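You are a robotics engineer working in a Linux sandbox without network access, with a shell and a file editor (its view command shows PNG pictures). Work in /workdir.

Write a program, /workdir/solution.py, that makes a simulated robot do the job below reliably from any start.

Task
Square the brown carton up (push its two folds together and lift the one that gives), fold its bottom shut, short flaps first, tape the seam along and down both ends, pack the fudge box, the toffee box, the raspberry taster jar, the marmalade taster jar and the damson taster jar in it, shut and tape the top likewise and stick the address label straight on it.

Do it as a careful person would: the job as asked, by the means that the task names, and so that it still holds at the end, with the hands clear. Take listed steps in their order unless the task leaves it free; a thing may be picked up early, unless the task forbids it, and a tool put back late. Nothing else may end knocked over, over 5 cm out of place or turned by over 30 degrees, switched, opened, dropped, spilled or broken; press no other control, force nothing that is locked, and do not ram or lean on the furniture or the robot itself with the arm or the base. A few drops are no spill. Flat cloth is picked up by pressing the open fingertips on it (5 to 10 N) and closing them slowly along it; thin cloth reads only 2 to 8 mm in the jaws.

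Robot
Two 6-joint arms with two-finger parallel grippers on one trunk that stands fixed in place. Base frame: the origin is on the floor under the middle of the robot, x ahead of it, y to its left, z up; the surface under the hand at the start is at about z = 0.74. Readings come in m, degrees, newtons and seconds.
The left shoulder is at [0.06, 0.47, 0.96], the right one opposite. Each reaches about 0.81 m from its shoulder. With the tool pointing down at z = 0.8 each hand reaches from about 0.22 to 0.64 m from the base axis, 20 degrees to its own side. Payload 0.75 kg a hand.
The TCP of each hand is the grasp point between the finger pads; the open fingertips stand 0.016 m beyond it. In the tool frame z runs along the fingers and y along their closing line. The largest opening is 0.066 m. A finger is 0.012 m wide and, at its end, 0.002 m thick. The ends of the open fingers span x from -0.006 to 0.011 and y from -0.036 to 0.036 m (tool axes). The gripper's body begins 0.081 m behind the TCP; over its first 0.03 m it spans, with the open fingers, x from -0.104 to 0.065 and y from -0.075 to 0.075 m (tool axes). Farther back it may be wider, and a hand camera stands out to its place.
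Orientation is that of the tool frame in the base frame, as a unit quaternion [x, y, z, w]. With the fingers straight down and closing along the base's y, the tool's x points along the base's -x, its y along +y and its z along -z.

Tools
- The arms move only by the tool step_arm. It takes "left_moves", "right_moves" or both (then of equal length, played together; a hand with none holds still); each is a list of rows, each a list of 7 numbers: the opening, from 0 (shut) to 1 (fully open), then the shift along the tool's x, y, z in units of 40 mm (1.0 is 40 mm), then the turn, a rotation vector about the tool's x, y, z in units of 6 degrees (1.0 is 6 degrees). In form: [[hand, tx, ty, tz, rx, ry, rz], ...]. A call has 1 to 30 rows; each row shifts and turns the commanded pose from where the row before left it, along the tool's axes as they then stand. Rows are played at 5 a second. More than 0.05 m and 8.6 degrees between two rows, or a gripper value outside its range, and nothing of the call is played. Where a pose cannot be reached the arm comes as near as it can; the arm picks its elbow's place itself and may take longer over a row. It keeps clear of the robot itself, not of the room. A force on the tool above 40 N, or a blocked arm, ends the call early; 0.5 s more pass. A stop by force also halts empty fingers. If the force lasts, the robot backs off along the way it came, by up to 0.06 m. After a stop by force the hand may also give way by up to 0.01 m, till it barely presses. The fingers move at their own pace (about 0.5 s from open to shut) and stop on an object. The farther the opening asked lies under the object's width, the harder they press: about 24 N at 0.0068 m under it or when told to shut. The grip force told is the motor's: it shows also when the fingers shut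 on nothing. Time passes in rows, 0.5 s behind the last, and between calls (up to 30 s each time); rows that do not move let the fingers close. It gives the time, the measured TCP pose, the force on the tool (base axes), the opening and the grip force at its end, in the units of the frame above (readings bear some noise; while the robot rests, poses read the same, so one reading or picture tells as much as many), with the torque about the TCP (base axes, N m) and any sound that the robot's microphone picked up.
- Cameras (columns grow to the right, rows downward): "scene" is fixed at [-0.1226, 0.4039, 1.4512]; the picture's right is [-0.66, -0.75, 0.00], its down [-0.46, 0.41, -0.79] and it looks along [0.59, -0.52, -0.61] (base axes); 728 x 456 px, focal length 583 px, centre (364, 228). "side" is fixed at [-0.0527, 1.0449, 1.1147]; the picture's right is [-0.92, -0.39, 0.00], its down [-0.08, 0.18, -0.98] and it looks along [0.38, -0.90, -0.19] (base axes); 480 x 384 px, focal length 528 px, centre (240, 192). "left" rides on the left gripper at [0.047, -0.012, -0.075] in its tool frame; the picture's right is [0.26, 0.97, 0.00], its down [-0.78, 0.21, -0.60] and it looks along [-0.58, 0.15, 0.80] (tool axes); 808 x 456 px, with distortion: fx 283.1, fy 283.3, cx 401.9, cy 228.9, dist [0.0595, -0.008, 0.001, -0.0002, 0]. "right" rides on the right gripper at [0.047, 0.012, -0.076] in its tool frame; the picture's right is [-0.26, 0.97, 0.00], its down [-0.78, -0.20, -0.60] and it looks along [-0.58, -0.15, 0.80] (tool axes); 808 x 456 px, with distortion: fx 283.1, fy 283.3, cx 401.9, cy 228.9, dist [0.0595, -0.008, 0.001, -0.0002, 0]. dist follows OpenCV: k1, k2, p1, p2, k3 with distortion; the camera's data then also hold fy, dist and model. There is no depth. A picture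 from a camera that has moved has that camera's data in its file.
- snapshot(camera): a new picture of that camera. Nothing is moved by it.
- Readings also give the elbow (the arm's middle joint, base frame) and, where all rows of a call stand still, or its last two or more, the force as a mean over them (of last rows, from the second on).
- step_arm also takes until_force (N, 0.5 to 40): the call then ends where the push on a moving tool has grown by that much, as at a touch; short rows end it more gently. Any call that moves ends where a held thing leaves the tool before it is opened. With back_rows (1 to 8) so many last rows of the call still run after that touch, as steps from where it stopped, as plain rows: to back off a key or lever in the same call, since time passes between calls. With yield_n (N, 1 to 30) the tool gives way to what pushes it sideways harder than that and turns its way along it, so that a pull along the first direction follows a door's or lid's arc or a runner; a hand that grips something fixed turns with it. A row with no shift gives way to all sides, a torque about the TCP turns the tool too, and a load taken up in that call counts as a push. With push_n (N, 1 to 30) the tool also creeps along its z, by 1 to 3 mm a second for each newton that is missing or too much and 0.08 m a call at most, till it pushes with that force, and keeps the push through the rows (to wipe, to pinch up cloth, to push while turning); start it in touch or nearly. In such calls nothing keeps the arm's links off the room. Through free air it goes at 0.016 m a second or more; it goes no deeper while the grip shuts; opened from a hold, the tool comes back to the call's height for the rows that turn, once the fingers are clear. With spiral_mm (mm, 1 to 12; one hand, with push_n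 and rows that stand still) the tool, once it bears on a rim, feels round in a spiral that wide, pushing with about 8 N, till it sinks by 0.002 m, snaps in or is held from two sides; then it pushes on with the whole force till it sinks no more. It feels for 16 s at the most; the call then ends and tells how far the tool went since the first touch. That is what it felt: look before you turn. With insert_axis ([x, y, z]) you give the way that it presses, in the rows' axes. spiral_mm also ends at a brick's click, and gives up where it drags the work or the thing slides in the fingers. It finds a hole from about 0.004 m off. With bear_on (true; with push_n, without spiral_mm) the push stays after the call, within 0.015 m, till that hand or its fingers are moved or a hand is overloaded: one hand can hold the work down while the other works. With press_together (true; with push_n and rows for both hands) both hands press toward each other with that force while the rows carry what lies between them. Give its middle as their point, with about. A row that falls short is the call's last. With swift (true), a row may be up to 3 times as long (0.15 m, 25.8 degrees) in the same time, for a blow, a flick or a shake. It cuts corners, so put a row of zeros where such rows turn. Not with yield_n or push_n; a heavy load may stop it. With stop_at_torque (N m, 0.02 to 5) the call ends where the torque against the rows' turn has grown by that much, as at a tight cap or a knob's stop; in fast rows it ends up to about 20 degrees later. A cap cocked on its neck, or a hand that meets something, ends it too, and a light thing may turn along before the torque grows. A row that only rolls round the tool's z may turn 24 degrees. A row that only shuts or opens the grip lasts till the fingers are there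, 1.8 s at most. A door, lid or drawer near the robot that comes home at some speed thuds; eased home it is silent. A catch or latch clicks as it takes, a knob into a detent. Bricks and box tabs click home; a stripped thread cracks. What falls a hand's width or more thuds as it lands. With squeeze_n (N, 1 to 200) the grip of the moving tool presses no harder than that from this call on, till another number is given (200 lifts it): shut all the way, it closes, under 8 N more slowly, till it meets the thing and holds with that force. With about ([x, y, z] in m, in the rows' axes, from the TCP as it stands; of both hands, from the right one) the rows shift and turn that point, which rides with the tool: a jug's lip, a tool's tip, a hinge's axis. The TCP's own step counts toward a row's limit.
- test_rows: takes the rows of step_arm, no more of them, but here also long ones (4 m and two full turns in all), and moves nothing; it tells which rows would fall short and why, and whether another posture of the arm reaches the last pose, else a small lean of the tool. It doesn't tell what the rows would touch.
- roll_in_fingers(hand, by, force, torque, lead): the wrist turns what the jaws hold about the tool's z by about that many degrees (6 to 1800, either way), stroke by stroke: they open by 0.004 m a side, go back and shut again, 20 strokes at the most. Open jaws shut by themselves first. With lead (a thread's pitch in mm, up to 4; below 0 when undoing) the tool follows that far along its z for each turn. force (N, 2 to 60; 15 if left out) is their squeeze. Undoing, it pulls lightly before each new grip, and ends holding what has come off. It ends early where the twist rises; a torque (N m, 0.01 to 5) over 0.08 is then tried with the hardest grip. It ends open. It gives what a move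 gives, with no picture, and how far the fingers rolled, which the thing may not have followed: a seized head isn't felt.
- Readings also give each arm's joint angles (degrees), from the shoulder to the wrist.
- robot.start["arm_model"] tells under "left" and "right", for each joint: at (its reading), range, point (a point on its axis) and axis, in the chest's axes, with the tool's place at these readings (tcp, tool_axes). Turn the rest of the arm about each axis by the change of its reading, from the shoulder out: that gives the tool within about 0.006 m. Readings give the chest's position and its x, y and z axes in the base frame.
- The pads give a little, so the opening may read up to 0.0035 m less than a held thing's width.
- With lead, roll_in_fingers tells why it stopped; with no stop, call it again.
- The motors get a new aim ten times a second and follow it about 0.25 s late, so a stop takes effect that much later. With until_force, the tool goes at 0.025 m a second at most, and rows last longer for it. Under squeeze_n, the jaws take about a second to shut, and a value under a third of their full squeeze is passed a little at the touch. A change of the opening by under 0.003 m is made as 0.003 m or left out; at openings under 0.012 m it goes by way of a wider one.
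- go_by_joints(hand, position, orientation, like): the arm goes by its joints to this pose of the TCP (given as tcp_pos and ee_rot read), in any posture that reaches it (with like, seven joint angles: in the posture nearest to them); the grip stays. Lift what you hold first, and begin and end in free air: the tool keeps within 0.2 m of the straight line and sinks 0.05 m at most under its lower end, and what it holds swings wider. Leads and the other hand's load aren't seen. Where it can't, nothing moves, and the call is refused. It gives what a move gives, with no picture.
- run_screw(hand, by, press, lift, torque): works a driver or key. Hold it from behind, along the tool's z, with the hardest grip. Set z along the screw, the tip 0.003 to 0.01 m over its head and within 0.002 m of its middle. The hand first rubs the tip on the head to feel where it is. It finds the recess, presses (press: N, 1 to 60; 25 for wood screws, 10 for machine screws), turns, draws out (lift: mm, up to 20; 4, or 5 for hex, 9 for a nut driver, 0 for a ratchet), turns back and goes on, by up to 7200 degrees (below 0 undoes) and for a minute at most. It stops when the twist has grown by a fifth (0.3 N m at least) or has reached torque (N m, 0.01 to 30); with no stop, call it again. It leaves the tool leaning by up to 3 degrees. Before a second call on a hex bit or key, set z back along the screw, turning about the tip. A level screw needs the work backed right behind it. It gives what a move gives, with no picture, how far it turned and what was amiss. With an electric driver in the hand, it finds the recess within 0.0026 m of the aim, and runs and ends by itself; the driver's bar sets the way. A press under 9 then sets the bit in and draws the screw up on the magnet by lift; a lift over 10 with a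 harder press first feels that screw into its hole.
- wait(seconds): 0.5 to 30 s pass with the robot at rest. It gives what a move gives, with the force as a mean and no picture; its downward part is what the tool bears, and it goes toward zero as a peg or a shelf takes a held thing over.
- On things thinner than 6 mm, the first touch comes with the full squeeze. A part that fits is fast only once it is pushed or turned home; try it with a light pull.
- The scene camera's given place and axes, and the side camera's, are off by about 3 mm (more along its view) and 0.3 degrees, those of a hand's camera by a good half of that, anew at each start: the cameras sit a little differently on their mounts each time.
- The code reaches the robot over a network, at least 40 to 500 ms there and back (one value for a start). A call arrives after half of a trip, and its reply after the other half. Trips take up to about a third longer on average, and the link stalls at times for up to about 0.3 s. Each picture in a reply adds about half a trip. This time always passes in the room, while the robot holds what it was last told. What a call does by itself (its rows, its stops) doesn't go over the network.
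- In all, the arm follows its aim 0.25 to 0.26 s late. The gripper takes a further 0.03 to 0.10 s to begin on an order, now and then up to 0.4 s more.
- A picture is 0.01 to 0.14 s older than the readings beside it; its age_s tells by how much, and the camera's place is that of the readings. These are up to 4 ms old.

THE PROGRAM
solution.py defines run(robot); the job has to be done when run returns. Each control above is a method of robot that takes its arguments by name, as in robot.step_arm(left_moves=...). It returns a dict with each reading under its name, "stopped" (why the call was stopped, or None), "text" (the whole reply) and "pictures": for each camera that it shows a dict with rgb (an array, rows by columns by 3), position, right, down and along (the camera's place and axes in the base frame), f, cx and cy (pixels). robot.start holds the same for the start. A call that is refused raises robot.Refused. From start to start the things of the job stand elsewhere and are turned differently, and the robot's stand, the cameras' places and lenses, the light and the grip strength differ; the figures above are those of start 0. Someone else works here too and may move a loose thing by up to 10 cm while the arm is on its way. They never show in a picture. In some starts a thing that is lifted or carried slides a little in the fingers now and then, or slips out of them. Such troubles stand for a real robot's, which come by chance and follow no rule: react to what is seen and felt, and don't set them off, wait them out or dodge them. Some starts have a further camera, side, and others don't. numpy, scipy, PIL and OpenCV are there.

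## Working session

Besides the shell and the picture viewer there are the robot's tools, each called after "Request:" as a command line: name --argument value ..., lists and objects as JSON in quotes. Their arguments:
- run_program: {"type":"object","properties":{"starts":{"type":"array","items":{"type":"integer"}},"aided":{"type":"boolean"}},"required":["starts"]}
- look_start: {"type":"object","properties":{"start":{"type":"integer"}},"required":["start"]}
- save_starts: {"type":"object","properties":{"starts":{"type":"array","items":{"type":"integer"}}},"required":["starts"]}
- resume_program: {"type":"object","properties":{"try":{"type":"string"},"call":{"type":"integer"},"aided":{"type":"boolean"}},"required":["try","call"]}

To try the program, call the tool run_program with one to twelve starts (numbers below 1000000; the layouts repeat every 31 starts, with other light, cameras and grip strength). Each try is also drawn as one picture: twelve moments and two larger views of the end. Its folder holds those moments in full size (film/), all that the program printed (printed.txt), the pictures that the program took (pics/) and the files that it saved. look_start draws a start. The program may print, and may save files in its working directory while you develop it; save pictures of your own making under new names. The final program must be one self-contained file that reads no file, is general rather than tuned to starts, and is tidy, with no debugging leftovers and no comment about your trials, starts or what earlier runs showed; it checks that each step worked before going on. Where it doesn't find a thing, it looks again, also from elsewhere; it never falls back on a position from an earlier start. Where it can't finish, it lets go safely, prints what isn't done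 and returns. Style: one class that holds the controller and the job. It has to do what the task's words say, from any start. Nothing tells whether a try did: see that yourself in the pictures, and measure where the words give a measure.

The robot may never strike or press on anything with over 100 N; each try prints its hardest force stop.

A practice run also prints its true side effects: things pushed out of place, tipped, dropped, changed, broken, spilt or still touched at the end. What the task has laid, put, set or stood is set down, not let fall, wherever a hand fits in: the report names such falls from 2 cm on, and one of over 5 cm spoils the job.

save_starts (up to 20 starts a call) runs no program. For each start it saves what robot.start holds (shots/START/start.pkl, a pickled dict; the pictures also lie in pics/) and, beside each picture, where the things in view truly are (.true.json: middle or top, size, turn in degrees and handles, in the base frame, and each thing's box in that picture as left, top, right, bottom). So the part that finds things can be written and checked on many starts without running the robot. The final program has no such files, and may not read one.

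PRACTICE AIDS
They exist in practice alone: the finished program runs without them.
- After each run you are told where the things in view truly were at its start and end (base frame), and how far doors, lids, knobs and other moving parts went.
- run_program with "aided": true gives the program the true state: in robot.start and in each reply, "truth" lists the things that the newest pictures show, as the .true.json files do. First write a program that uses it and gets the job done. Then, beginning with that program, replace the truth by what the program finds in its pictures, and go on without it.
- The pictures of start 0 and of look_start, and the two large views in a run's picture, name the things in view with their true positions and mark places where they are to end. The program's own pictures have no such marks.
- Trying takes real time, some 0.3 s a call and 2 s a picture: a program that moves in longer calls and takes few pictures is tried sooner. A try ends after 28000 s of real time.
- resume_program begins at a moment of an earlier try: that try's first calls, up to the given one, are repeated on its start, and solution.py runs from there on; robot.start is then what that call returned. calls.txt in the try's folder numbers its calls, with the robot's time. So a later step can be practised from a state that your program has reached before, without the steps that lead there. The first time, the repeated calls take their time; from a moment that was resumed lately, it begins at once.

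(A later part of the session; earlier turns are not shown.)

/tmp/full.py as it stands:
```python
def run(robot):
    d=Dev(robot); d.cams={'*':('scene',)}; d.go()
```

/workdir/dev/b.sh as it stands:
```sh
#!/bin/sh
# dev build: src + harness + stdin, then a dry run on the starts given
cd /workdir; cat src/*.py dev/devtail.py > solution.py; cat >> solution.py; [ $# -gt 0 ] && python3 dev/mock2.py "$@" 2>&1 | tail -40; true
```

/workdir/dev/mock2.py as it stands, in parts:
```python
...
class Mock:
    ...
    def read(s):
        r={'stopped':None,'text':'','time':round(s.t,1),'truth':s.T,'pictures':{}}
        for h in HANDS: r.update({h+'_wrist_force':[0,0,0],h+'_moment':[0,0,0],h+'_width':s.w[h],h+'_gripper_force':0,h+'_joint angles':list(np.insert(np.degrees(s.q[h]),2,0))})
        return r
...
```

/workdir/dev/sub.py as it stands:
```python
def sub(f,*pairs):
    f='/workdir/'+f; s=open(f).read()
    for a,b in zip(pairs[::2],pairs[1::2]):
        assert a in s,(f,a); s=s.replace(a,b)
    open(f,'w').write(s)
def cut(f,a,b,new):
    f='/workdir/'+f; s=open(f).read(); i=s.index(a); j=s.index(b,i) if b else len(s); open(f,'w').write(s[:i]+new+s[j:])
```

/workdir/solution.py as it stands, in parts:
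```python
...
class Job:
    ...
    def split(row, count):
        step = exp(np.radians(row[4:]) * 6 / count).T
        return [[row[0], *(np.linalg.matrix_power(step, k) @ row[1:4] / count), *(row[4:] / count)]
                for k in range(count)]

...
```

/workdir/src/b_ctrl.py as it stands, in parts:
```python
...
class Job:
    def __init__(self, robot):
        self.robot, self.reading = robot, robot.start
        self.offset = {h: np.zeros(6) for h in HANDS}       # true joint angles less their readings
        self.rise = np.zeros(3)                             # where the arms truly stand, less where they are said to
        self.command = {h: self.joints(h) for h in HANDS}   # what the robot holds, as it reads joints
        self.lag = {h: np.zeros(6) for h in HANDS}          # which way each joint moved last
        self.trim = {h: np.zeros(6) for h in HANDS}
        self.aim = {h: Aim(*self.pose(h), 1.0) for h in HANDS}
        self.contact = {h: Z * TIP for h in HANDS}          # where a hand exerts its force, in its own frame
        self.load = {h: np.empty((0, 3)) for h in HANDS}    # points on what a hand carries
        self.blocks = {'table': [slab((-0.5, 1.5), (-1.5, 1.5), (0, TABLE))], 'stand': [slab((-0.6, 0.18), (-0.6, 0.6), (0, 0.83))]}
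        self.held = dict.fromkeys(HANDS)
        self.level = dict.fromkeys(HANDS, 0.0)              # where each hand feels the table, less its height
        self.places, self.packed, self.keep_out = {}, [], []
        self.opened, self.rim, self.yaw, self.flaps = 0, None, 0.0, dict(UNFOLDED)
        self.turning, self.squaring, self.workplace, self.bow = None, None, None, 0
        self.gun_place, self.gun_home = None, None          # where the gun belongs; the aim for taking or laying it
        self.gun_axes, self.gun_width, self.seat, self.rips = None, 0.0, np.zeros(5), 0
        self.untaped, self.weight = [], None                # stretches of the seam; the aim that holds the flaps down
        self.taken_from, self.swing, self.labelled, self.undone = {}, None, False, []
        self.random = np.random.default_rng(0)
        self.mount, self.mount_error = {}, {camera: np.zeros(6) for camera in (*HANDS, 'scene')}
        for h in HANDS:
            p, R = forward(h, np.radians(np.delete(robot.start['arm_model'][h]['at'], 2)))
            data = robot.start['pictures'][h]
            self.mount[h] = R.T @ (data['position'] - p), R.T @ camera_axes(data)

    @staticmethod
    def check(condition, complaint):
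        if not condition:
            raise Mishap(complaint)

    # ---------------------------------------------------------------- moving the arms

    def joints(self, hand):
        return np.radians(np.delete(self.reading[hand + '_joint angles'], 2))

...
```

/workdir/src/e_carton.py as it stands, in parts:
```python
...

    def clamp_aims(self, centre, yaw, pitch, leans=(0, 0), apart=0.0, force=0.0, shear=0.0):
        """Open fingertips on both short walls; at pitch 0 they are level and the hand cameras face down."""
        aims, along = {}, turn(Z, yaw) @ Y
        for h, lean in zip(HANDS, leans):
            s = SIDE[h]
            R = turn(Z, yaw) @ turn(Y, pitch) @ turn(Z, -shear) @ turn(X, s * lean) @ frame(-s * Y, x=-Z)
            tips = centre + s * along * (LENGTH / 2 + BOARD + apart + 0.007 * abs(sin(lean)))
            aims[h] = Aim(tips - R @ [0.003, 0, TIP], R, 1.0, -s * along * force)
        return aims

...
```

```bash
cd /workdir; cat > dev/final.sh <<'EOF'
#!/bin/sh
# tidy build: src without the development hooks
cd /workdir; cat src/*.py | grep -v -E '^\s*self\.(mark|note|debug)\(' > solution.py
python3 -m py_compile solution.py && ! grep -n -E 'self\.(mark|note|debug)\(|DBG|open\(' solution.py; wc -l solution.py
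EOF
sh dev/final.sh; python3 -m pyflakes solution.py 2>&1 | head; python3 - <<'EOF'
import ast,re,collections
s=open('/workdir/solution.py').read(); t=ast.parse(s)
names=[n.name for n in ast.walk(t) if isinstance(n,ast.FunctionDef)]
names+=[x.id for n in t.body if isinstance(n,ast.Assign) for tt in n.targets for x in ast.walk(tt) if isinstance(x,ast.Name)]
names+=[a.asname or a.name for n in t.body if isinstance(n,(ast.Import,ast.ImportFrom)) for a in n.names]
attrs={x.attr for x in ast.walk(t) if isinstance(x,ast.Attribute) and isinstance(x.value,ast.Name) and x.value.id=='self'}
print('once:',[n for n in {*names,*attrs} if len(re.findall(r'\b'+n+r'\b',s))<2])
stored={x.attr for x in ast.walk(t) if isinstance(x,ast.Attribute) and isinstance(x.ctx,ast.Store)}
print('unknown attrs:',attrs-stored-set(names))
init=next(n for n in ast.walk(t) if isinstance(n,ast.FunctionDef) and n.name=='__init__')
print('not in init:',stored-{x.attr for x in ast.walk(init) if isinstance(x,ast.Attribute)})
for f in ast.walk(t):
    if isinstance(f,ast.FunctionDef):
        st={x.id for x in ast.walk(f) if isinstance(x,ast.Name) and isinstance(x.ctx,ast.Store)}|{a.arg for a in f.args.args}; ld={x.id for x in ast.walk(f) if isinstance(x,ast.Name) and isinstance(x.ctx,ast.Load)}
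        if st-ld-{'_'}: print(f.name,st-ld-{'_'})
print(collections.Counter(len(l)//10*10 for l in s.split('\n') if len(l)>=130))
EOF
cp solution.py bak/final_081.py; tar czf bak/src_081.tgz src dev/*.py
```

```text
2032 solution.py
python3.13: No module named pyflakes
once: ['__init__']
unknown attrs: set()
not in init: {'room'}
clamp_aims {'self'}
Counter({130: 24, 140: 13, 150: 2})
```

```bash
cd /workdir; cat > /tmp/e.py <<'EOF'
exec(open('dev/sub.py').read())
sub('src/e_carton.py','    def clamp_aims(self, centre,','    @staticmethod\n    def clamp_aims(centre,')
sub('src/b_ctrl.py',"self.places, self.packed, self.keep_out = {}, [], []","self.places, self.packed, self.keep_out, self.room = {}, [], [], None")
EOF
python3 /tmp/e.py; export OMP_NUM_THREADS=1 OPENBLAS_NUM_THREADS=1; sh dev/b.sh 17 29 < /tmp/full.py | cut -c1-40; sh dev/final.sh; cp solution.py bak/final_081.py; tar czf bak/src_081.tgz src dev/*.py
```

```text
17 done 11 1085 s DBG touches 0 {'left':
29 done 11 1063 s DBG touches 0 {'left':
2033 solution.py
```

Request:
run_program --starts '[203,215,187,188,189,191,192,194,198,199]'

```text
start 203: the program ran to its end; ended at 1587 s after 863 calls; force stops 0; side effects: none; picture: runs/081_start203/film.png
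truly, at the start (base frame, m): brown carton middle [0.31, 0.013, 0.742], turned -77.0 degrees; fudge box middle [0.564, -0.099, 0.754], turned -116.0 degrees; brown carton inside top [0.267, 0.003, 0.818], turned -77.0 degrees; toffee box middle [0.559, -0.194, 0.757], turned 10.0 degrees; raspberry taster jar middle [0.366, 0.203, 0.761], turned -12.0 degrees; marmalade taster jar middle [0.487, 0.096, 0.761], turned -6.0 degrees; damson taster jar middle [0.497, 0.005, 0.761], turned 1.0 degrees; address label middle [0.582, 0.156, 0.815], turned -84.0 degrees; brown carton left top flap middle [0.386, 0.062, 0.748], turned to 0.0 degrees (shut 90.0, open 0.0); brown carton left wall middle [0.303, 0.043, 0.748], turned to 2.0 degrees (shut 90.0, open 0.0); brown carton front top flap middle [0.397, 0.034, 0.742], turned to 0.0 degrees (shut 90.0, open 0.0); brown carton back wall middle [0.345, -0.132, 0.751], turned to 178.0 degrees (shut 90.0, open 0.0); brown carton back bottom flap middle [0.259, -0.153, 0.751], turned to 0.0 degrees (shut 90.0, open 0.0); brown carton left bottom flap middle [0.221, 0.023, 0.748], turned to 0.0 degrees (shut 90.0, open 0.0); brown carton back top flap middle [0.432, -0.112, 0.751], turned to 0.0 degrees (shut 90.0, open 0.0); brown carton front bottom flap middle [0.224, -0.007, 0.742], turned to 0.0 degrees (shut 90.0, open 0.0)
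truly, at the end (base frame, m): brown carton middle [0.418, -0.031, 0.792], turned -41.0 degrees; fudge box middle [0.433, -0.125, 0.761], turned -130.0 degrees; brown carton inside top [0.368, -0.089, 0.748], turned -41.0 degrees; toffee box middle [0.326, -0.031, 0.764], turned 51.0 degrees; raspberry taster jar middle [0.35, -0.133, 0.766], turned 98.0 degrees; marmalade taster jar middle [0.366, -0.083, 0.764], turned 162.0 degrees; damson taster jar middle [0.41, -0.066, 0.766], turned -171.0 degrees; address label middle [0.394, -0.067, 0.845], turned -130.0 degrees; red tape gun middle [0.454, -0.345, 0.769], turned 8.0 degrees; brown carton right top flap middle [0.421, -0.137, 0.839], turned to 90.0 degrees (shut 90.0, open 0.0); brown carton back top flap middle [0.347, -0.123, 0.843], turned to 90.2 degrees (shut 90.0, open 0.0); teal t-shirt middle [0.559, 0.411, 0.775], its own corners (two of the hem, then the upper outer ends) [[0.584, 0.351, 0.741], [0.536, 0.401, 0.741], [0.57, 0.517, 0.741], [0.598, 0.435, 0.741]], the middle of its top edge [0.58, 0.427, 0.817], 17% lying open; brown carton right wall middle [0.451, -0.161, 0.792], turned to 87.5 degrees (shut 90.0, open 0.0); brown carton back wall middle [0.322, -0.151, 0.792], turned to 92.5 degrees (shut 90.0, open 0.0); brown carton front top flap middle [0.393, -0.06, 0.843], turned to 90.3 degrees (shut 90.0, open 0.0); brown carton left top flap middle [0.319, -0.045, 0.839], turned to 90.0 degrees (shut 90.0, open 0.0)
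truly, parts that move: brown carton left top flap turns from 90 (shut) to 0 (open) degrees: 0 at the start, 0 to 137 on the way, 90 at the end; brown carton left wall turns from 90 (shut) to 0 (open) degrees: 2 at the start, 2 to 135 on the way, 87.5 at the end; brown carton front top flap turns from 90 (shut) to 0 (open) degrees: 0 at the start, -94.4 to 90.3 on the way, 90.3 at the end; brown carton back wall turns from 90 (shut) to 0 (open) degrees: 178 at the start, 45 to 178 on the way, 92.5 at the end; brown carton back bottom flap turns from 90 (shut) to 0 (open) degrees: 0 at the start, -0.7 to 90.3 on the way, 90 at the end; brown carton left bottom flap turns from 90 (shut) to 0 (open) degrees: 0 at the start, 0 to 133.2 on the way, 89.7 at the end; brown carton back top flap turns from 90 (shut) to 0 (open) degrees: 0 at the start, -89 to 90.3 on the way, 90.2 at the end; brown carton front bottom flap turns from 90 (shut) to 0 (open) degrees: 0 at the start, -0.9 to 90.3 on the way, 90 at the end
The carton is packed, taped and labelled.

start 215: the program ran to its end; ended at 1442 s after 845 calls; force stops 0; side effects: none; picture: runs/081_start215/film.png
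truly, at the start (base frame, m): brown carton middle [0.37, -0.161, 0.742], turned -86.0 degrees; fudge box middle [0.649, -0.124, 0.754], turned -129.0 degrees; brown carton inside top [0.326, -0.164, 0.818], turned -86.0 degrees; toffee box middle [0.638, -0.302, 0.757], turned -175.0 degrees; raspberry taster jar middle [0.337, 0.133, 0.761], turned 63.0 degrees; marmalade taster jar middle [0.433, 0.071, 0.761], turned -90.0 degrees; damson taster jar middle [0.561, -0.084, 0.761], turned 20.0 degrees; address label middle [0.599, 0.073, 0.815], turned -82.0 degrees; brown carton back top flap middle [0.47, -0.304, 0.751], turned to 0.0 degrees (shut 90.0, open 0.0); brown carton back wall middle [0.381, -0.311, 0.751], turned to 178.0 degrees (shut 90.0, open 0.0); brown carton back bottom flap middle [0.293, -0.317, 0.751], turned to 0.0 degrees (shut 90.0, open 0.0); brown carton front top flap middle [0.459, -0.155, 0.742], turned to 0.0 degrees (shut 90.0, open 0.0); brown carton left top flap middle [0.453, -0.125, 0.748], turned to 0.0 degrees (shut 90.0, open 0.0); brown carton left wall middle [0.368, -0.131, 0.748], turned to 2.0 degrees (shut 90.0, open 0.0); brown carton front bottom flap middle [0.282, -0.167, 0.742], turned to 0.0 degrees (shut 90.0, open 0.0); red tape gun middle [0.443, -0.532, 0.769], turned 20.0 degrees
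truly, at the end (base frame, m): brown carton middle [0.407, -0.034, 0.792], turned -41.0 degrees; fudge box middle [0.418, -0.131, 0.761], turned -131.0 degrees; brown carton inside top [0.356, -0.091, 0.748], turned -41.0 degrees; toffee box middle [0.317, -0.038, 0.764], turned -134.0 degrees; raspberry taster jar middle [0.339, -0.137, 0.766], turned 142.0 degrees; marmalade taster jar middle [0.349, -0.086, 0.766], turned 6.0 degrees; damson taster jar middle [0.401, -0.069, 0.767], turned 61.0 degrees; address label middle [0.383, -0.063, 0.845], turned -131.0 degrees; brown carton right top flap middle [0.409, -0.14, 0.839], turned to 90.0 degrees (shut 90.0, open 0.0); brown carton back top flap middle [0.335, -0.125, 0.843], turned to 90.1 degrees (shut 90.0, open 0.0); red tape gun middle [0.447, -0.532, 0.769], turned 22.0 degrees; brown carton back wall middle [0.31, -0.153, 0.792], turned to 92.5 degrees (shut 90.0, open 0.0); brown carton right wall middle [0.439, -0.164, 0.792], turned to 87.5 degrees (shut 90.0, open 0.0); brown carton front top flap middle [0.381, -0.063, 0.843], turned to 90.3 degrees (shut 90.0, open 0.0); teal t-shirt middle [0.609, 0.261, 0.775], its own corners (two of the hem, then the upper outer ends) [[0.634, 0.201, 0.741], [0.586, 0.251, 0.741], [0.62, 0.367, 0.741], [0.648, 0.285, 0.741]], the middle of its top edge [0.631, 0.277, 0.817], 17% lying open; brown carton left top flap middle [0.308, -0.047, 0.839], turned to 90.0 degrees (shut 90.0, open 0.0)
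truly, parts that move: brown carton back top flap turns from 90 (shut) to 0 (open) degrees: 0 at the start, -95.9 to 90.3 on the way, 90.1 at the end; brown carton back wall turns from 90 (shut) to 0 (open) degrees: 178 at the start, 45 to 178 on the way, 92.5 at the end; brown carton back bottom flap turns from 90 (shut) to 0 (open) degrees: 0 at the start, -0.7 to 90.4 on the way, 90 at the end; brown carton front top flap turns from 90 (shut) to 0 (open) degrees: 0 at the start, -91 to 90.3 on the way, 90.3 at the end; brown carton left top flap turns from 90 (shut) to 0 (open) degrees: 0 at the start, 0 to 133.8 on the way, 90 at the end; brown carton left wall turns from 90 (shut) to 0 (open) degrees: 2 at the start, 2 to 135 on the way, 87.5 at the end; brown carton front bottom flap turns from 90 (shut) to 0 (open) degrees: 0 at the start, -0.4 to 90.3 on the way, 90 at the end; brown carton left bottom flap turns from 90 (shut) to 0 (open) degrees: 0 at the start, 0 to 137 on the way, 89.7 at the end
The carton is packed, taped and labelled.

start 187: the program ran to its end; ended at 1840 s after 926 calls; force stops 0; side effects: none; picture: runs/081_start187/film.png
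truly, at the start (base frame, m): brown carton middle [0.392, 0.001, 0.742], turned -85.0 degrees; fudge box middle [0.621, -0.068, 0.754], turned -76.0 degrees; brown carton inside top [0.348, -0.003, 0.818], turned -85.0 degrees; toffee box middle [0.614, -0.18, 0.757], turned 165.0 degrees; raspberry taster jar middle [0.275, 0.281, 0.761], turned -108.0 degrees; marmalade taster jar middle [0.364, 0.214, 0.761], turned -133.0 degrees; damson taster jar middle [0.441, 0.191, 0.761], turned -112.0 degrees; address label middle [0.64, 0.159, 0.815], turned -77.0 degrees; brown carton left bottom flap middle [0.305, 0.023, 0.748], turned to 0.0 degrees (shut 90.0, open 0.0); brown carton left wall middle [0.389, 0.031, 0.748], turned to 2.0 degrees (shut 90.0, open 0.0); brown carton front bottom flap middle [0.304, -0.007, 0.742], turned to 0.0 degrees (shut 90.0, open 0.0); brown carton left top flap middle [0.474, 0.039, 0.748], turned to 0.0 degrees (shut 90.0, open 0.0); red tape gun middle [0.424, -0.378, 0.769], turned 1.0 degrees; brown carton front top flap middle [0.481, 0.009, 0.742], turned to 0.0 degrees (shut 90.0, open 0.0)
truly, at the end (base frame, m): brown carton middle [0.404, -0.035, 0.792], turned -40.0 degrees; fudge box middle [0.416, -0.125, 0.761], turned -130.0 degrees; brown carton inside top [0.354, -0.094, 0.748], turned -40.0 degrees; toffee box middle [0.312, -0.038, 0.764], turned -130.0 degrees; raspberry taster jar middle [0.349, -0.088, 0.766], turned 3.0 degrees; marmalade taster jar middle [0.338, -0.139, 0.766], turned -23.0 degrees; damson taster jar middle [0.397, -0.068, 0.766], turned -45.0 degrees; address label middle [0.38, -0.064, 0.845], turned -129.0 degrees; red tape gun middle [0.426, -0.376, 0.769], turned 2.0 degrees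; brown carton right top flap middle [0.408, -0.141, 0.839], turned to 90.0 degrees (shut 90.0, open 0.0); brown carton back top flap middle [0.334, -0.127, 0.843], turned to 90.1 degrees (shut 90.0, open 0.0); brown carton back wall middle [0.309, -0.156, 0.793], turned to 92.4 degrees (shut 90.0, open 0.0); brown carton right wall middle [0.438, -0.164, 0.792], turned to 87.6 degrees (shut 90.0, open 0.0); teal t-shirt middle [0.609, 0.411, 0.775], its own corners (two of the hem, then the upper outer ends) [[0.634, 0.351, 0.741], [0.586, 0.401, 0.741], [0.62, 0.517, 0.741], [0.648, 0.435, 0.741]], the middle of its top edge [0.631, 0.427, 0.817], 17% lying open; brown carton front top flap middle [0.379, -0.064, 0.843], turned to 90.3 degrees (shut 90.0, open 0.0); brown carton left top flap middle [0.305, -0.05, 0.839], turned to 90.0 degrees (shut 90.0, open 0.0)
truly, parts that move: brown carton left bottom flap turns from 90 (shut) to 0 (open) degrees: 0 at the start, 0 to 135.9 on the way, 89.7 at the end; brown carton left wall turns from 90 (shut) to 0 (open) degrees: 2 at the start, 2 to 135 on the way, 87.6 at the end; brown carton front bottom flap turns from 90 (shut) to 0 (open) degrees: 0 at the start, -0.9 to 90.3 on the way, 89.9 at the end; brown carton left top flap turns from 90 (shut) to 0 (open) degrees: 0 at the start, 0 to 135.9 on the way, 90 at the end; brown carton front top flap turns from 90 (shut) to 0 (open) degrees: 0 at the start, -88.8 to 90.3 on the way, 90.3 at the end; brown carton back wall turns from 90 (shut) to 0 (open) degrees: 178 at the start, 45 to 178 on the way, 92.4 at the end; brown carton back bottom flap turns from 90 (shut) to 0 (open) degrees: 0 at the start, -0.5 to 90.3 on the way, 90 at the end; brown carton back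 top flap turns from 90 (shut) to 0 (open) degrees: 0 at the start, -91 to 90.3 on the way, 90.1 at the end
The carton is packed, taped and labelled.

start 188: the program ran to its end; ended at 1686 s after 807 calls; force stops 0; side effects: none; picture: runs/081_start188/film.png
truly, at the start (base frame, m): brown carton middle [0.398, -0.192, 0.742], turned -98.0 degrees; fudge box middle [0.617, -0.263, 0.754], turned 44.0 degrees; brown carton inside top [0.354, -0.185, 0.818], turned -98.0 degrees; toffee box middle [0.593, -0.37, 0.757], turned -54.0 degrees; raspberry taster jar middle [0.479, -0.002, 0.761], turned -43.0 degrees; marmalade taster jar middle [0.286, 0.096, 0.761], turned 138.0 degrees; damson taster jar middle [0.589, 0.068, 0.761], turned 134.0 degrees; address label middle [0.602, -0.049, 0.815], turned -91.0 degrees; brown carton back bottom flap middle [0.288, -0.327, 0.751], turned to 0.0 degrees (shut 90.0, open 0.0); brown carton back wall middle [0.376, -0.34, 0.751], turned to 178.0 degrees (shut 90.0, open 0.0); brown carton right bottom flap middle [0.288, -0.358, 0.744], turned to -0.0 degrees (shut 90.0, open 0.0); brown carton right wall middle [0.372, -0.37, 0.744], turned to 2.0 degrees (shut 90.0, open 0.0); brown carton back top flap middle [0.464, -0.353, 0.751], turned to 0.0 degrees (shut 90.0, open 0.0); brown carton front bottom flap middle [0.31, -0.179, 0.742], turned to 0.0 degrees (shut 90.0, open 0.0); brown carton right top flap middle [0.456, -0.382, 0.744], turned to -0.0 degrees (shut 90.0, open 0.0); brown carton left bottom flap middle [0.318, -0.15, 0.748], turned to 0.0 degrees (shut 90.0, open 0.0)
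truly, at the end (base frame, m): brown carton middle [0.419, -0.033, 0.792], turned -40.0 degrees; fudge box middle [0.429, -0.127, 0.761], turned 52.0 degrees; brown carton inside top [0.37, -0.092, 0.748], turned -40.0 degrees; toffee box middle [0.329, -0.039, 0.764], turned 50.0 degrees; raspberry taster jar middle [0.355, -0.135, 0.766], turned 51.0 degrees; marmalade taster jar middle [0.364, -0.085, 0.766], turned -97.0 degrees; damson taster jar middle [0.41, -0.066, 0.766], turned -116.0 degrees; address label middle [0.397, -0.069, 0.845], turned -129.0 degrees; brown carton right top flap middle [0.424, -0.14, 0.839], turned to 90.0 degrees (shut 90.0, open 0.0); brown carton back top flap middle [0.35, -0.126, 0.843], turned to 90.1 degrees (shut 90.0, open 0.0); red tape gun middle [0.413, -0.558, 0.769], turned 10.0 degrees; brown carton back wall middle [0.325, -0.155, 0.792], turned to 92.6 degrees (shut 90.0, open 0.0); brown carton right wall middle [0.454, -0.163, 0.792], turned to 87.4 degrees (shut 90.0, open 0.0); brown carton front top flap middle [0.394, -0.063, 0.843], turned to 90.3 degrees (shut 90.0, open 0.0); teal t-shirt middle [0.609, 0.261, 0.775], its own corners (two of the hem, then the upper outer ends) [[0.633, 0.201, 0.741], [0.586, 0.252, 0.741], [0.62, 0.367, 0.741], [0.648, 0.286, 0.741]], the middle of its top edge [0.63, 0.277, 0.817], 17% lying open; brown carton left top flap middle [0.32, -0.049, 0.839], turned to 90.0 degrees (shut 90.0, open 0.0)
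truly, parts that move: brown carton back bottom flap turns from 90 (shut) to 0 (open) degrees: 0 at the start, -1.5 to 90.3 on the way, 90 at the end; brown carton back wall turns from 90 (shut) to 0 (open) degrees: 178 at the start, 45 to 178 on the way, 92.6 at the end; brown carton right bottom flap turns from 90 (shut) to 0 (open) degrees: -0 at the start, -0 to 136.5 on the way, 89.7 at the end; brown carton right wall turns from 90 (shut) to 0 (open) degrees: 2 at the start, 2 to 135 on the way, 87.4 at the end; brown carton back top flap turns from 90 (shut) to 0 (open) degrees: 0 at the start, -92.1 to 90.4 on the way, 90.1 at the end; brown carton front bottom flap turns from 90 (shut) to 0 (open) degrees: 0 at the start, -1.5 to 90.3 on the way, 90 at the end; brown carton right top flap turns from 90 (shut) to 0 (open) degrees: -0 at the start, -0 to 135 on the way, 90 at the end; brown carton left bottom flap turns from 90 (shut) to 0 (open) degrees: 0 at the start, 0 to 138.1 on the way, 89.7 at the end
The carton is packed, taped and labelled.

start 189: the program ran to its end; ended at 1366 s after 767 calls; force stops 0; side effects: none; picture: runs/081_start189/film.png
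truly, at the start (base frame, m): brown carton middle [0.444, -0.082, 0.742], turned -86.0 degrees; fudge box middle [0.63, -0.085, 0.754], turned -74.0 degrees; brown carton inside top [0.4, -0.085, 0.818], turned -86.0 degrees; toffee box middle [0.635, -0.205, 0.757], turned -113.0 degrees; raspberry taster jar middle [0.511, 0.125, 0.761], turned 68.0 degrees; marmalade taster jar middle [0.377, 0.178, 0.761], turned -49.0 degrees; damson taster jar middle [0.341, 0.073, 0.761], turned -173.0 degrees; address label middle [0.633, 0.092, 0.815], turned -124.0 degrees; brown carton back bottom flap middle [0.367, -0.238, 0.751], turned to 0.0 degrees (shut 90.0, open 0.0); brown carton front bottom flap middle [0.356, -0.089, 0.742], turned to 0.0 degrees (shut 90.0, open 0.0); brown carton left bottom flap middle [0.358, -0.058, 0.748], turned to 0.0 degrees (shut 90.0, open 0.0); brown carton right bottom flap middle [0.373, -0.268, 0.744], turned to -0.0 degrees (shut 90.0, open 0.0); brown carton back wall middle [0.456, -0.231, 0.751], turned to 178.0 degrees (shut 90.0, open 0.0); brown carton left wall middle [0.442, -0.052, 0.748], turned to 2.0 degrees (shut 90.0, open 0.0); brown carton back top flap middle [0.544, -0.225, 0.751], turned to 0.0 degrees (shut 90.0, open 0.0); brown carton left top flap middle [0.527, -0.046, 0.748], turned to 0.0 degrees (shut 90.0, open 0.0)
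truly, at the end (base frame, m): brown carton middle [0.316, -0.161, 0.866], turned -43.0 degrees; fudge box middle [0.372, 0.597, 0.754], turned 179.0 degrees; brown carton inside top [0.368, -0.105, 0.911], turned -43.0 degrees; toffee box middle [0.457, 0.477, 0.757], turned 44.0 degrees; raspberry taster jar middle [0.556, 0.175, 0.761], turned 68.0 degrees; marmalade taster jar middle [0.378, 0.394, 0.761], turned -49.0 degrees; damson taster jar middle [0.294, 0.395, 0.761], turned -172.0 degrees; address label middle [0.633, 0.092, 0.815], turned -124.0 degrees; brown carton front bottom flap middle [0.337, -0.138, 0.94], turned to 53.3 degrees (shut 90.0, open 0.0); brown carton right bottom flap middle [0.422, -0.153, 0.914], turned to 88.8 degrees (shut 90.0, open 0.0); brown carton right wall middle [0.449, -0.18, 0.866], turned to 87.4 degrees (shut 90.0, open 0.0); brown carton back bottom flap middle [0.405, -0.076, 0.94], turned to 53.3 degrees (shut 90.0, open 0.0); brown carton left bottom flap middle [0.32, -0.061, 0.914], turned to 88.8 degrees (shut 90.0, open 0.0); brown carton right top flap middle [0.449, -0.18, 0.782], turned to -0.0 degrees (shut 90.0, open 0.0); red tape gun middle [0.586, -0.469, 0.786], turned 14.0 degrees; brown carton front top flap middle [0.316, -0.16, 0.778], turned to 1.4 degrees (shut 90.0, open 0.0)
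truly, parts that move: brown carton back bottom flap turns from 90 (shut) to 0 (open) degrees: 0 at the start, -30.5 to 90.3 on the way, 53.3 at the end; brown carton front bottom flap turns from 90 (shut) to 0 (open) degrees: 0 at the start, -39.3 to 90.4 on the way, 53.3 at the end; brown carton left bottom flap turns from 90 (shut) to 0 (open) degrees: 0 at the start, 0 to 138.3 on the way, 88.8 at the end; brown carton right bottom flap turns from 90 (shut) to 0 (open) degrees: -0 at the start, -0 to 138.2 on the way, 88.8 at the end; brown carton back wall turns from 90 (shut) to 0 (open) degrees: 178 at the start, 45 to 178 on the way, 92.6 at the end; brown carton left wall turns from 90 (shut) to 0 (open) degrees: 2 at the start, 2 to 135 on the way, 87.4 at the end; brown carton back top flap turns from 90 (shut) to 0 (open) degrees: 0 at the start, 0 to 2.2 on the way, 0.7 at the end; brown carton left top flap turns from 90 (shut) to 0 (open) degrees: 0 at the start, 0 to 0 on the way, -0 at the end
Mishap: stopped in row 4 (left hand): the held thing left the tool; the commanded pose is now the measured one.
Mishap: stopped in row 4 (left hand): the held thing left the tool; the commanded pose is now the measured one.
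Mishap: stopped in row 5 (right hand): the held thing left the tool; the commanded pose is now the measured one.
Mishap: the tape gun is nowhere to be seen.
Mishap: the tape gun is nowhere to be seen.
Mishap: the tape gun is nowhere to be seen.
Mishap: the tape gun is nowhere to be seen.
Mishap: the tape gun is nowhere to be seen.
Mishap: the tape gun is nowhere to be seen.
Mishap: the tape gun is nowhere to be seen.
Mishap: the tape gun is nowhere to be seen.
Mishap: the tape gun is nowhere to be seen.
Mishap: the tape gun is nowhere to be seen.
Mishap: the tape gun is nowhere to be seen.
Not done: shutting and taping its bottom, turning it upright, opening its top, packing, shutting and taping its top, sticking the label on, taking the hands clear.

start 191: the program ran to its end; ended at 1743 s after 812 calls; force stops 0; side effects: none; picture: runs/081_start191/film.png
truly, at the start (base frame, m): brown carton middle [0.388, -0.093, 0.742], turned -79.0 degrees; fudge box middle [0.577, -0.141, 0.754], turned -12.0 degrees; brown carton inside top [0.344, -0.101, 0.818], turned -79.0 degrees; toffee box middle [0.585, -0.265, 0.757], turned -76.0 degrees; raspberry taster jar middle [0.281, 0.162, 0.761], turned 150.0 degrees; marmalade taster jar middle [0.395, 0.099, 0.761], turned -9.0 degrees; damson taster jar middle [0.434, 0.181, 0.761], turned -100.0 degrees; address label middle [0.609, 0.058, 0.815], turned -87.0 degrees; brown carton back wall middle [0.416, -0.24, 0.751], turned to 178.0 degrees (shut 90.0, open 0.0); brown carton back bottom flap middle [0.328, -0.257, 0.751], turned to 0.0 degrees (shut 90.0, open 0.0); brown carton back top flap middle [0.503, -0.223, 0.751], turned to 0.0 degrees (shut 90.0, open 0.0); brown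 carton front bottom flap middle [0.301, -0.109, 0.742], turned to 0.0 degrees (shut 90.0, open 0.0); brown carton left wall middle [0.382, -0.063, 0.748], turned to 2.0 degrees (shut 90.0, open 0.0); brown carton left bottom flap middle [0.299, -0.079, 0.748], turned to 0.0 degrees (shut 90.0, open 0.0); brown carton front top flap middle [0.475, -0.076, 0.742], turned to 0.0 degrees (shut 90.0, open 0.0); brown carton left top flap middle [0.466, -0.047, 0.748], turned to 0.0 degrees (shut 90.0, open 0.0)
truly, at the end (base frame, m): brown carton middle [0.407, -0.039, 0.792], turned -41.0 degrees; fudge box middle [0.419, -0.136, 0.761], turned 50.0 degrees; brown carton inside top [0.357, -0.097, 0.748], turned -41.0 degrees; toffee box middle [0.313, -0.043, 0.764], turned -132.0 degrees; raspberry taster jar middle [0.342, -0.14, 0.766], turned -115.0 degrees; marmalade taster jar middle [0.354, -0.091, 0.764], turned 69.0 degrees; damson taster jar middle [0.401, -0.069, 0.766], turned 14.0 degrees; address label middle [0.39, -0.073, 0.845], turned -129.0 degrees; red tape gun middle [0.446, -0.47, 0.769], turned 16.0 degrees; brown carton right top flap middle [0.41, -0.145, 0.839], turned to 90.0 degrees (shut 90.0, open 0.0); brown carton back top flap middle [0.336, -0.13, 0.843], turned to 90.1 degrees (shut 90.0, open 0.0); teal t-shirt middle [0.559, 0.311, 0.775], its own corners (two of the hem, then the upper outer ends) [[0.583, 0.251, 0.741], [0.536, 0.302, 0.741], [0.57, 0.417, 0.741], [0.598, 0.336, 0.741]], the middle of its top edge [0.58, 0.327, 0.817], 17% lying open; brown carton back wall middle [0.311, -0.159, 0.792], turned to 92.5 degrees (shut 90.0, open 0.0); brown carton right wall middle [0.44, -0.169, 0.792], turned to 87.5 degrees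 (shut 90.0, open 0.0); brown carton front top flap middle [0.382, -0.068, 0.843], turned to 90.3 degrees (shut 90.0, open 0.0); brown carton left top flap middle [0.308, -0.053, 0.839], turned to 90.0 degrees (shut 90.0, open 0.0)
truly, parts that move: brown carton back wall turns from 90 (shut) to 0 (open) degrees: 178 at the start, 45 to 178 on the way, 92.5 at the end; brown carton back bottom flap turns from 90 (shut) to 0 (open) degrees: 0 at the start, -1.1 to 90.3 on the way, 90 at the end; brown carton back top flap turns from 90 (shut) to 0 (open) degrees: 0 at the start, -90.1 to 90.4 on the way, 90.1 at the end; brown carton front bottom flap turns from 90 (shut) to 0 (open) degrees: 0 at the start, -1.5 to 90.3 on the way, 90 at the end; brown carton left wall turns from 90 (shut) to 0 (open) degrees: 2 at the start, 2 to 135 on the way, 87.5 at the end; brown carton left bottom flap turns from 90 (shut) to 0 (open) degrees: 0 at the start, 0 to 138.8 on the way, 89.7 at the end; brown carton front top flap turns from 90 (shut) to 0 (open) degrees: 0 at the start, -88.8 to 90.3 on the way, 90.3 at the end; brown carton left top flap turns from 90 (shut) to 0 (open) degrees: 0 at the start, 0 to 138.2 on the way, 90 at the end
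The carton is packed, taped and labelled.

start 192: the program ran to its end; ended at 1606 s after 872 calls; force stops 0; side effects: none; picture: runs/081_start192/film.png
truly, at the start (base frame, m): brown carton middle [0.37, -0.18, 0.742], turned -74.0 degrees; fudge box middle [0.633, -0.19, 0.754], turned -104.0 degrees; brown carton inside top [0.327, -0.193, 0.818], turned -74.0 degrees; toffee box middle [0.603, -0.333, 0.757], turned 76.0 degrees; raspberry taster jar middle [0.302, 0.016, 0.761], turned -47.0 degrees; marmalade taster jar middle [0.463, 0.094, 0.761], turned -13.0 degrees; damson taster jar middle [0.452, 0.02, 0.761], turned 124.0 degrees; address label middle [0.575, 0.012, 0.815], turned -122.0 degrees; brown carton back wall middle [0.412, -0.324, 0.751], turned to 178.0 degrees (shut 90.0, open 0.0); red tape gun middle [0.437, -0.499, 0.769], turned 13.0 degrees; brown carton back bottom flap middle [0.327, -0.349, 0.751], turned to 0.0 degrees (shut 90.0, open 0.0); brown carton back top flap middle [0.498, -0.299, 0.751], turned to 0.0 degrees (shut 90.0, open 0.0); brown carton right top flap middle [0.502, -0.329, 0.744], turned to -0.0 degrees (shut 90.0, open 0.0); brown carton front bottom flap middle [0.285, -0.205, 0.742], turned to 0.0 degrees (shut 90.0, open 0.0); brown carton left wall middle [0.362, -0.151, 0.748], turned to 2.0 degrees (shut 90.0, open 0.0); brown carton front top flap middle [0.455, -0.155, 0.742], turned to 0.0 degrees (shut 90.0, open 0.0)
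truly, at the end (base frame, m): brown carton middle [0.379, -0.059, 0.792], turned -35.0 degrees; fudge box middle [0.399, -0.151, 0.761], turned -127.0 degrees; brown carton inside top [0.335, -0.121, 0.748], turned -35.0 degrees; toffee box middle [0.286, -0.071, 0.764], turned 53.0 degrees; raspberry taster jar middle [0.377, -0.094, 0.767], turned 84.0 degrees; marmalade taster jar middle [0.323, -0.166, 0.766], turned 103.0 degrees; damson taster jar middle [0.332, -0.118, 0.765], turned 104.0 degrees; address label middle [0.358, -0.096, 0.846], turned -125.0 degrees; brown carton right top flap middle [0.392, -0.164, 0.839], turned to 89.9 degrees (shut 90.0, open 0.0); brown carton back top flap middle [0.317, -0.156, 0.843], turned to 90.0 degrees (shut 90.0, open 0.0); red tape gun middle [0.44, -0.5, 0.769], turned 13.0 degrees; brown carton back wall middle [0.295, -0.188, 0.792], turned to 92.4 degrees (shut 90.0, open 0.0); brown carton right wall middle [0.424, -0.185, 0.792], turned to 87.6 degrees (shut 90.0, open 0.0); brown carton front top flap middle [0.357, -0.09, 0.843], turned to 90.2 degrees (shut 90.0, open 0.0); brown carton left top flap middle [0.282, -0.082, 0.839], turned to 89.9 degrees (shut 90.0, open 0.0); brown carton back bottom flap middle [0.317, -0.157, 0.742], turned to 90.0 degrees (shut 90.0, open 0.0)
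truly, parts that move: brown carton back wall turns from 90 (shut) to 0 (open) degrees: 178 at the start, 45 to 178 on the way, 92.4 at the end; brown carton back bottom flap turns from 90 (shut) to 0 (open) degrees: 0 at the start, 0 to 90.3 on the way, 90 at the end; brown carton back top flap turns from 90 (shut) to 0 (open) degrees: 0 at the start, -90.8 to 90.3 on the way, 90 at the end; brown carton right top flap turns from 90 (shut) to 0 (open) degrees: -0 at the start, -0 to 136.9 on the way, 89.9 at the end; brown carton front bottom flap turns from 90 (shut) to 0 (open) degrees: 0 at the start, -0.4 to 90.4 on the way, 90 at the end; brown carton left wall turns from 90 (shut) to 0 (open) degrees: 2 at the start, 2 to 135 on the way, 87.6 at the end; brown carton front top flap turns from 90 (shut) to 0 (open) degrees: 0 at the start, -90.5 to 90.3 on the way, 90.2 at the end; brown carton left top flap turns from 90 (shut) to 0 (open) degrees: 0 at the start, 0 to 138 on the way, 89.9 at the end
Mishap: the fingertip has missed the fudge box.
The carton is packed, taped and labelled.

start 194: the program ran to its end; ended at 1571 s after 856 calls; force stops 0; side effects: none; picture: runs/081_start194/film.png
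truly, at the start (base frame, m): brown carton middle [0.491, -0.102, 0.742], turned -88.0 degrees; fudge box middle [0.676, -0.128, 0.754], turned -109.0 degrees; brown carton inside top [0.446, -0.104, 0.818], turned -88.0 degrees; toffee box middle [0.67, -0.25, 0.757], turned 108.0 degrees; raspberry taster jar middle [0.348, 0.057, 0.761], turned -88.0 degrees; marmalade taster jar middle [0.504, 0.062, 0.761], turned -6.0 degrees; damson taster jar middle [0.479, 0.146, 0.761], turned -21.0 degrees; address label middle [0.647, 0.103, 0.815], turned -129.0 degrees; brown carton back bottom flap middle [0.408, -0.255, 0.751], turned to 0.0 degrees (shut 90.0, open 0.0); brown carton back wall middle [0.497, -0.252, 0.751], turned to 178.0 degrees (shut 90.0, open 0.0); red tape gun middle [0.496, -0.434, 0.769], turned 1.0 degrees; brown carton back top flap middle [0.586, -0.248, 0.751], turned to 0.0 degrees (shut 90.0, open 0.0); brown carton front bottom flap middle [0.402, -0.106, 0.742], turned to 0.0 degrees (shut 90.0, open 0.0); brown carton left bottom flap middle [0.405, -0.075, 0.748], turned to 0.0 degrees (shut 90.0, open 0.0); brown carton left wall middle [0.49, -0.072, 0.748], turned to 2.0 degrees (shut 90.0, open 0.0); brown carton front top flap middle [0.58, -0.099, 0.742], turned to 0.0 degrees (shut 90.0, open 0.0)
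truly, at the end (base frame, m): brown carton middle [0.411, -0.028, 0.792], turned -41.0 degrees; fudge box middle [0.422, -0.124, 0.761], turned -131.0 degrees; brown carton inside top [0.361, -0.087, 0.748], turned -41.0 degrees; toffee box middle [0.319, -0.034, 0.764], turned 49.0 degrees; raspberry taster jar middle [0.343, -0.131, 0.766], turned 23.0 degrees; marmalade taster jar middle [0.358, -0.081, 0.764], turned 0.0 degrees; damson taster jar middle [0.403, -0.062, 0.766], turned -77.0 degrees; address label middle [0.386, -0.06, 0.845], turned -129.0 degrees; brown carton right top flap middle [0.414, -0.134, 0.839], turned to 90.0 degrees (shut 90.0, open 0.0); red tape gun middle [0.503, -0.437, 0.769], turned -4.0 degrees; brown carton back top flap middle [0.34, -0.12, 0.843], turned to 90.2 degrees (shut 90.0, open 0.0); brown carton right wall middle [0.444, -0.158, 0.792], turned to 87.7 degrees (shut 90.0, open 0.0); brown carton back wall middle [0.315, -0.149, 0.792], turned to 92.3 degrees (shut 90.0, open 0.0); brown carton front top flap middle [0.386, -0.057, 0.843], turned to 90.3 degrees (shut 90.0, open 0.0); brown carton left top flap middle [0.311, -0.043, 0.839], turned to 90.0 degrees (shut 90.0, open 0.0); teal t-shirt middle [0.659, 0.361, 0.775], its own corners (two of the hem, then the upper outer ends) [[0.684, 0.301, 0.741], [0.636, 0.351, 0.741], [0.67, 0.467, 0.741], [0.698, 0.385, 0.741]], the middle of its top edge [0.681, 0.377, 0.817], 17% lying open
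truly, parts that move: brown carton back bottom flap turns from 90 (shut) to 0 (open) degrees: 0 at the start, -1 to 90.4 on the way, 90 at the end; brown carton back wall turns from 90 (shut) to 0 (open) degrees: 178 at the start, 45 to 178 on the way, 92.3 at the end; brown carton back top flap turns from 90 (shut) to 0 (open) degrees: 0 at the start, -96.5 to 90.3 on the way, 90.2 at the end; brown carton front bottom flap turns from 90 (shut) to 0 (open) degrees: 0 at the start, -1.8 to 90.3 on the way, 90 at the end; brown carton left bottom flap turns from 90 (shut) to 0 (open) degrees: 0 at the start, 0 to 137 on the way, 89.7 at the end; brown carton left wall turns from 90 (shut) to 0 (open) degrees: 2 at the start, 2 to 135 on the way, 87.7 at the end; brown carton front top flap turns from 90 (shut) to 0 (open) degrees: 0 at the start, -92.3 to 90.3 on the way, 90.3 at the end; brown carton left top flap turns from 90 (shut) to 0 (open) degrees: 0 at the start, 0 to 136.9 on the way, 90 at the end
Mishap: the tape gun has slipped in the fingers.
The carton is packed, taped and labelled.

start 198: the program ran to its end; ended at 1829 s after 854 calls; force stops 0; side effects: none; picture: runs/081_start198/film.png
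truly, at the start (base frame, m): brown carton middle [0.397, -0.005, 0.742], turned -110.0 degrees; fudge box middle [0.601, 0.081, 0.754], turned 148.0 degrees; brown carton inside top [0.355, 0.01, 0.818], turned -110.0 degrees; toffee box middle [0.627, -0.117, 0.757], turned -12.0 degrees; raspberry taster jar middle [0.353, 0.182, 0.761], turned -82.0 degrees; marmalade taster jar middle [0.439, 0.186, 0.761], turned -58.0 degrees; damson taster jar middle [0.461, 0.321, 0.761], turned -158.0 degrees; address label middle [0.614, 0.209, 0.815], turned -90.0 degrees; brown carton back bottom flap middle [0.262, -0.116, 0.751], turned to 0.0 degrees (shut 90.0, open 0.0); brown carton back wall middle [0.346, -0.146, 0.751], turned to 178.0 degrees (shut 90.0, open 0.0); brown carton right bottom flap middle [0.256, -0.146, 0.744], turned to -0.0 degrees (shut 90.0, open 0.0); brown carton right wall middle [0.336, -0.174, 0.744], turned to 2.0 degrees (shut 90.0, open 0.0); brown carton front bottom flap middle [0.313, 0.025, 0.742], turned to 0.0 degrees (shut 90.0, open 0.0); brown carton left bottom flap middle [0.327, 0.052, 0.748], turned to 0.0 degrees (shut 90.0, open 0.0); brown carton left wall middle [0.407, 0.024, 0.748], turned to 2.0 degrees (shut 90.0, open 0.0); brown carton back top flap middle [0.43, -0.176, 0.751], turned to 0.0 degrees (shut 90.0, open 0.0)
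truly, at the end (base frame, m): brown carton middle [0.417, -0.035, 0.792], turned -41.0 degrees; fudge box middle [0.42, -0.129, 0.761], turned -130.0 degrees; brown carton inside top [0.366, -0.093, 0.748], turned -41.0 degrees; toffee box middle [0.322, -0.038, 0.764], turned 47.0 degrees; raspberry taster jar middle [0.351, -0.138, 0.766], turned 27.0 degrees; marmalade taster jar middle [0.411, -0.065, 0.766], turned 21.0 degrees; damson taster jar middle [0.358, -0.086, 0.766], turned -64.0 degrees; address label middle [0.393, -0.069, 0.845], turned -131.0 degrees; red tape gun middle [0.449, -0.33, 0.769], turned 10.0 degrees; brown carton right top flap middle [0.419, -0.141, 0.839], turned to 90.0 degrees (shut 90.0, open 0.0); brown carton back top flap middle [0.345, -0.126, 0.843], turned to 90.1 degrees (shut 90.0, open 0.0); brown carton right wall middle [0.449, -0.166, 0.792], turned to 87.5 degrees (shut 90.0, open 0.0); brown carton back wall middle [0.32, -0.155, 0.792], turned to 92.5 degrees (shut 90.0, open 0.0); teal t-shirt middle [0.609, 0.461, 0.775], its own corners (two of the hem, then the upper outer ends) [[0.633, 0.401, 0.741], [0.586, 0.452, 0.741], [0.62, 0.567, 0.741], [0.648, 0.486, 0.741]], the middle of its top edge [0.63, 0.477, 0.817], 17% lying open; brown carton front top flap middle [0.391, -0.064, 0.843], turned to 90.3 degrees (shut 90.0, open 0.0); brown carton left top flap middle [0.318, -0.048, 0.839], turned to 90.0 degrees (shut 90.0, open 0.0)
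truly, parts that move: brown carton back bottom flap turns from 90 (shut) to 0 (open) degrees: 0 at the start, 0 to 90.3 on the way, 90 at the end; brown carton back wall turns from 90 (shut) to 0 (open) degrees: 178 at the start, 45 to 178 on the way, 92.5 at the end; brown carton right bottom flap turns from 90 (shut) to 0 (open) degrees: -0 at the start, -0 to 132.9 on the way, 89.7 at the end; brown carton right wall turns from 90 (shut) to 0 (open) degrees: 2 at the start, 2 to 135 on the way, 87.5 at the end; brown carton front bottom flap turns from 90 (shut) to 0 (open) degrees: 0 at the start, -0.1 to 90.4 on the way, 90 at the end; brown carton left bottom flap turns from 90 (shut) to 0 (open) degrees: 0 at the start, 0 to 135.9 on the way, 89.7 at the end; brown carton left wall turns from 90 (shut) to 0 (open) degrees: 2 at the start, 2 to 135 on the way, 87.5 at the end; brown carton back top flap turns from 90 (shut) to 0 (open) degrees: 0 at the start, -93.3 to 90.4 on the way, 90.1 at the end
The carton is packed, taped and labelled.

start 199: the program ran to its end; ended at 1513 s after 875 calls; force stops 0; side effects: none; picture: runs/081_start199/film.png
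truly, at the start (base frame, m): brown carton middle [0.383, 0.036, 0.742], turned -108.0 degrees; fudge box middle [0.608, 0.072, 0.754], turned -5.0 degrees; brown carton inside top [0.341, 0.05, 0.818], turned -108.0 degrees; toffee box middle [0.625, -0.169, 0.757], turned 48.0 degrees; raspberry taster jar middle [0.298, 0.221, 0.761], turned -60.0 degrees; marmalade taster jar middle [0.392, 0.224, 0.761], turned -59.0 degrees; damson taster jar middle [0.512, 0.226, 0.761], turned 71.0 degrees; address label middle [0.629, 0.182, 0.815], turned -93.0 degrees; brown carton back bottom flap middle [0.252, -0.078, 0.751], turned to 0.0 degrees (shut 90.0, open 0.0); brown carton back wall middle [0.336, -0.106, 0.751], turned to 178.0 degrees (shut 90.0, open 0.0); brown carton front bottom flap middle [0.299, 0.064, 0.742], turned to 0.0 degrees (shut 90.0, open 0.0); brown carton left bottom flap middle [0.312, 0.091, 0.748], turned to 0.0 degrees (shut 90.0, open 0.0); brown carton left wall middle [0.392, 0.065, 0.748], turned to 2.0 degrees (shut 90.0, open 0.0); brown carton back top flap middle [0.42, -0.134, 0.751], turned to 0.0 degrees (shut 90.0, open 0.0); teal t-shirt middle [0.609, 0.461, 0.775], its own corners (two of the hem, then the upper outer ends) [[0.634, 0.401, 0.741], [0.586, 0.451, 0.741], [0.62, 0.567, 0.741], [0.648, 0.485, 0.741]], the middle of its top edge [0.631, 0.477, 0.817], 17% lying open; brown carton front top flap middle [0.467, 0.008, 0.742], turned to 0.0 degrees (shut 90.0, open 0.0)
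truly, at the end (base frame, m): brown carton middle [0.407, -0.038, 0.792], turned -42.0 degrees; fudge box middle [0.414, -0.131, 0.761], turned 50.0 degrees; brown carton inside top [0.355, -0.094, 0.748], turned -42.0 degrees; toffee box middle [0.31, -0.034, 0.764], turned 48.0 degrees; raspberry taster jar middle [0.35, -0.091, 0.764], turned 47.0 degrees; marmalade taster jar middle [0.337, -0.139, 0.766], turned 50.0 degrees; damson taster jar middle [0.401, -0.073, 0.767], turned 150.0 degrees; address label middle [0.382, -0.065, 0.845], turned -131.0 degrees; red tape gun middle [0.427, -0.338, 0.769], turned 8.0 degrees; brown carton right top flap middle [0.407, -0.144, 0.839], turned to 90.0 degrees (shut 90.0, open 0.0); brown carton back top flap middle [0.333, -0.127, 0.843], turned to 90.0 degrees (shut 90.0, open 0.0); brown carton back wall middle [0.308, -0.155, 0.792], turned to 92.5 degrees (shut 90.0, open 0.0); brown carton right wall middle [0.436, -0.169, 0.792], turned to 87.5 degrees (shut 90.0, open 0.0); teal t-shirt middle [0.609, 0.461, 0.775], its own corners (two of the hem, then the upper outer ends) [[0.634, 0.401, 0.741], [0.586, 0.451, 0.741], [0.62, 0.567, 0.741], [0.648, 0.485, 0.741]], the middle of its top edge [0.631, 0.477, 0.817], 17% lying open; brown carton front top flap middle [0.381, -0.066, 0.843], turned to 90.3 degrees (shut 90.0, open 0.0); brown carton left top flap middle [0.307, -0.049, 0.839], turned to 90.0 degrees (shut 90.0, open 0.0)
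truly, parts that move: brown carton back bottom flap turns from 90 (shut) to 0 (open) degrees: 0 at the start, 0 to 90.3 on the way, 90 at the end; brown carton back wall turns from 90 (shut) to 0 (open) degrees: 178 at the start, 45 to 178 on the way, 92.5 at the end; brown carton front bottom flap turns from 90 (shut) to 0 (open) degrees: 0 at the start, -0.4 to 90.4 on the way, 90 at the end; brown carton left bottom flap turns from 90 (shut) to 0 (open) degrees: 0 at the start, 0 to 132.7 on the way, 89.7 at the end; brown carton left wall turns from 90 (shut) to 0 (open) degrees: 2 at the start, 2 to 135 on the way, 87.5 at the end; brown carton back top flap turns from 90 (shut) to 0 (open) degrees: 0 at the start, -92.1 to 90.3 on the way, 90 at the end; brown carton front top flap turns from 90 (shut) to 0 (open) degrees: 0 at the start, -88.2 to 90.3 on the way, 90.3 at the end; brown carton left top flap turns from 90 (shut) to 0 (open) degrees: 0 at the start, 0 to 131.9 on the way, 90 at the end
The carton is packed, taped and labelled.
```

```bash
cd /workdir; ls runs/081_start203 runs/081_start203/film; cat dev/moved.py | head -20; python3 - <<'EOF'
from PIL import Image
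print(Image.open('/workdir/runs/081_start203/film.png').size)
EOF
```

```text
runs/081_start203:
calls.txt
film
film.png
pics
printed.txt
solution.py

runs/081_start203/film:
00_0s.png
01_100s.png
02_293s.png
03_473s.png
04_699s.png
05_895s.png
06_960s.png
07_1070s.png
08_1231s.png
09_1403s.png
10_1580s.png
11_1587s.png
"""moved.py RUN...: when did things jump, by the truth kept with the finds"""
import pickle,glob,sys,numpy as np
for run in sys.argv[1:]:
    last={}; out=[]
    for f in ['survey.views']+sorted(x.split('/')[-1] for x in glob.glob(f'/workdir/runs/{run}/find*.views')):
        T=pickle.load(open(f'/workdir/runs/{run}/{f}','rb'))['truth']
        for n in('address label','label feeder','teal t-shirt','red tape gun'):
            if n in T:
                c=np.array(T[n]['centre']); y=T[n].get('yaw',0)
                if n in last and (np.linalg.norm(c-last[n][0])>(0.02 if 'gun' in n else 0.006)) and last[n][2]!='survey.views' and not(n=='address label' and c[2]>0.83): out.append(f"{f[4:8]} {n[:9]} {np.round((c-last[n][0])*1000).astype(int)} {y-last[n][1]:.0f}")
                last[n]=(c,y,f)
    print(run,out)
(1280, 1000)
```

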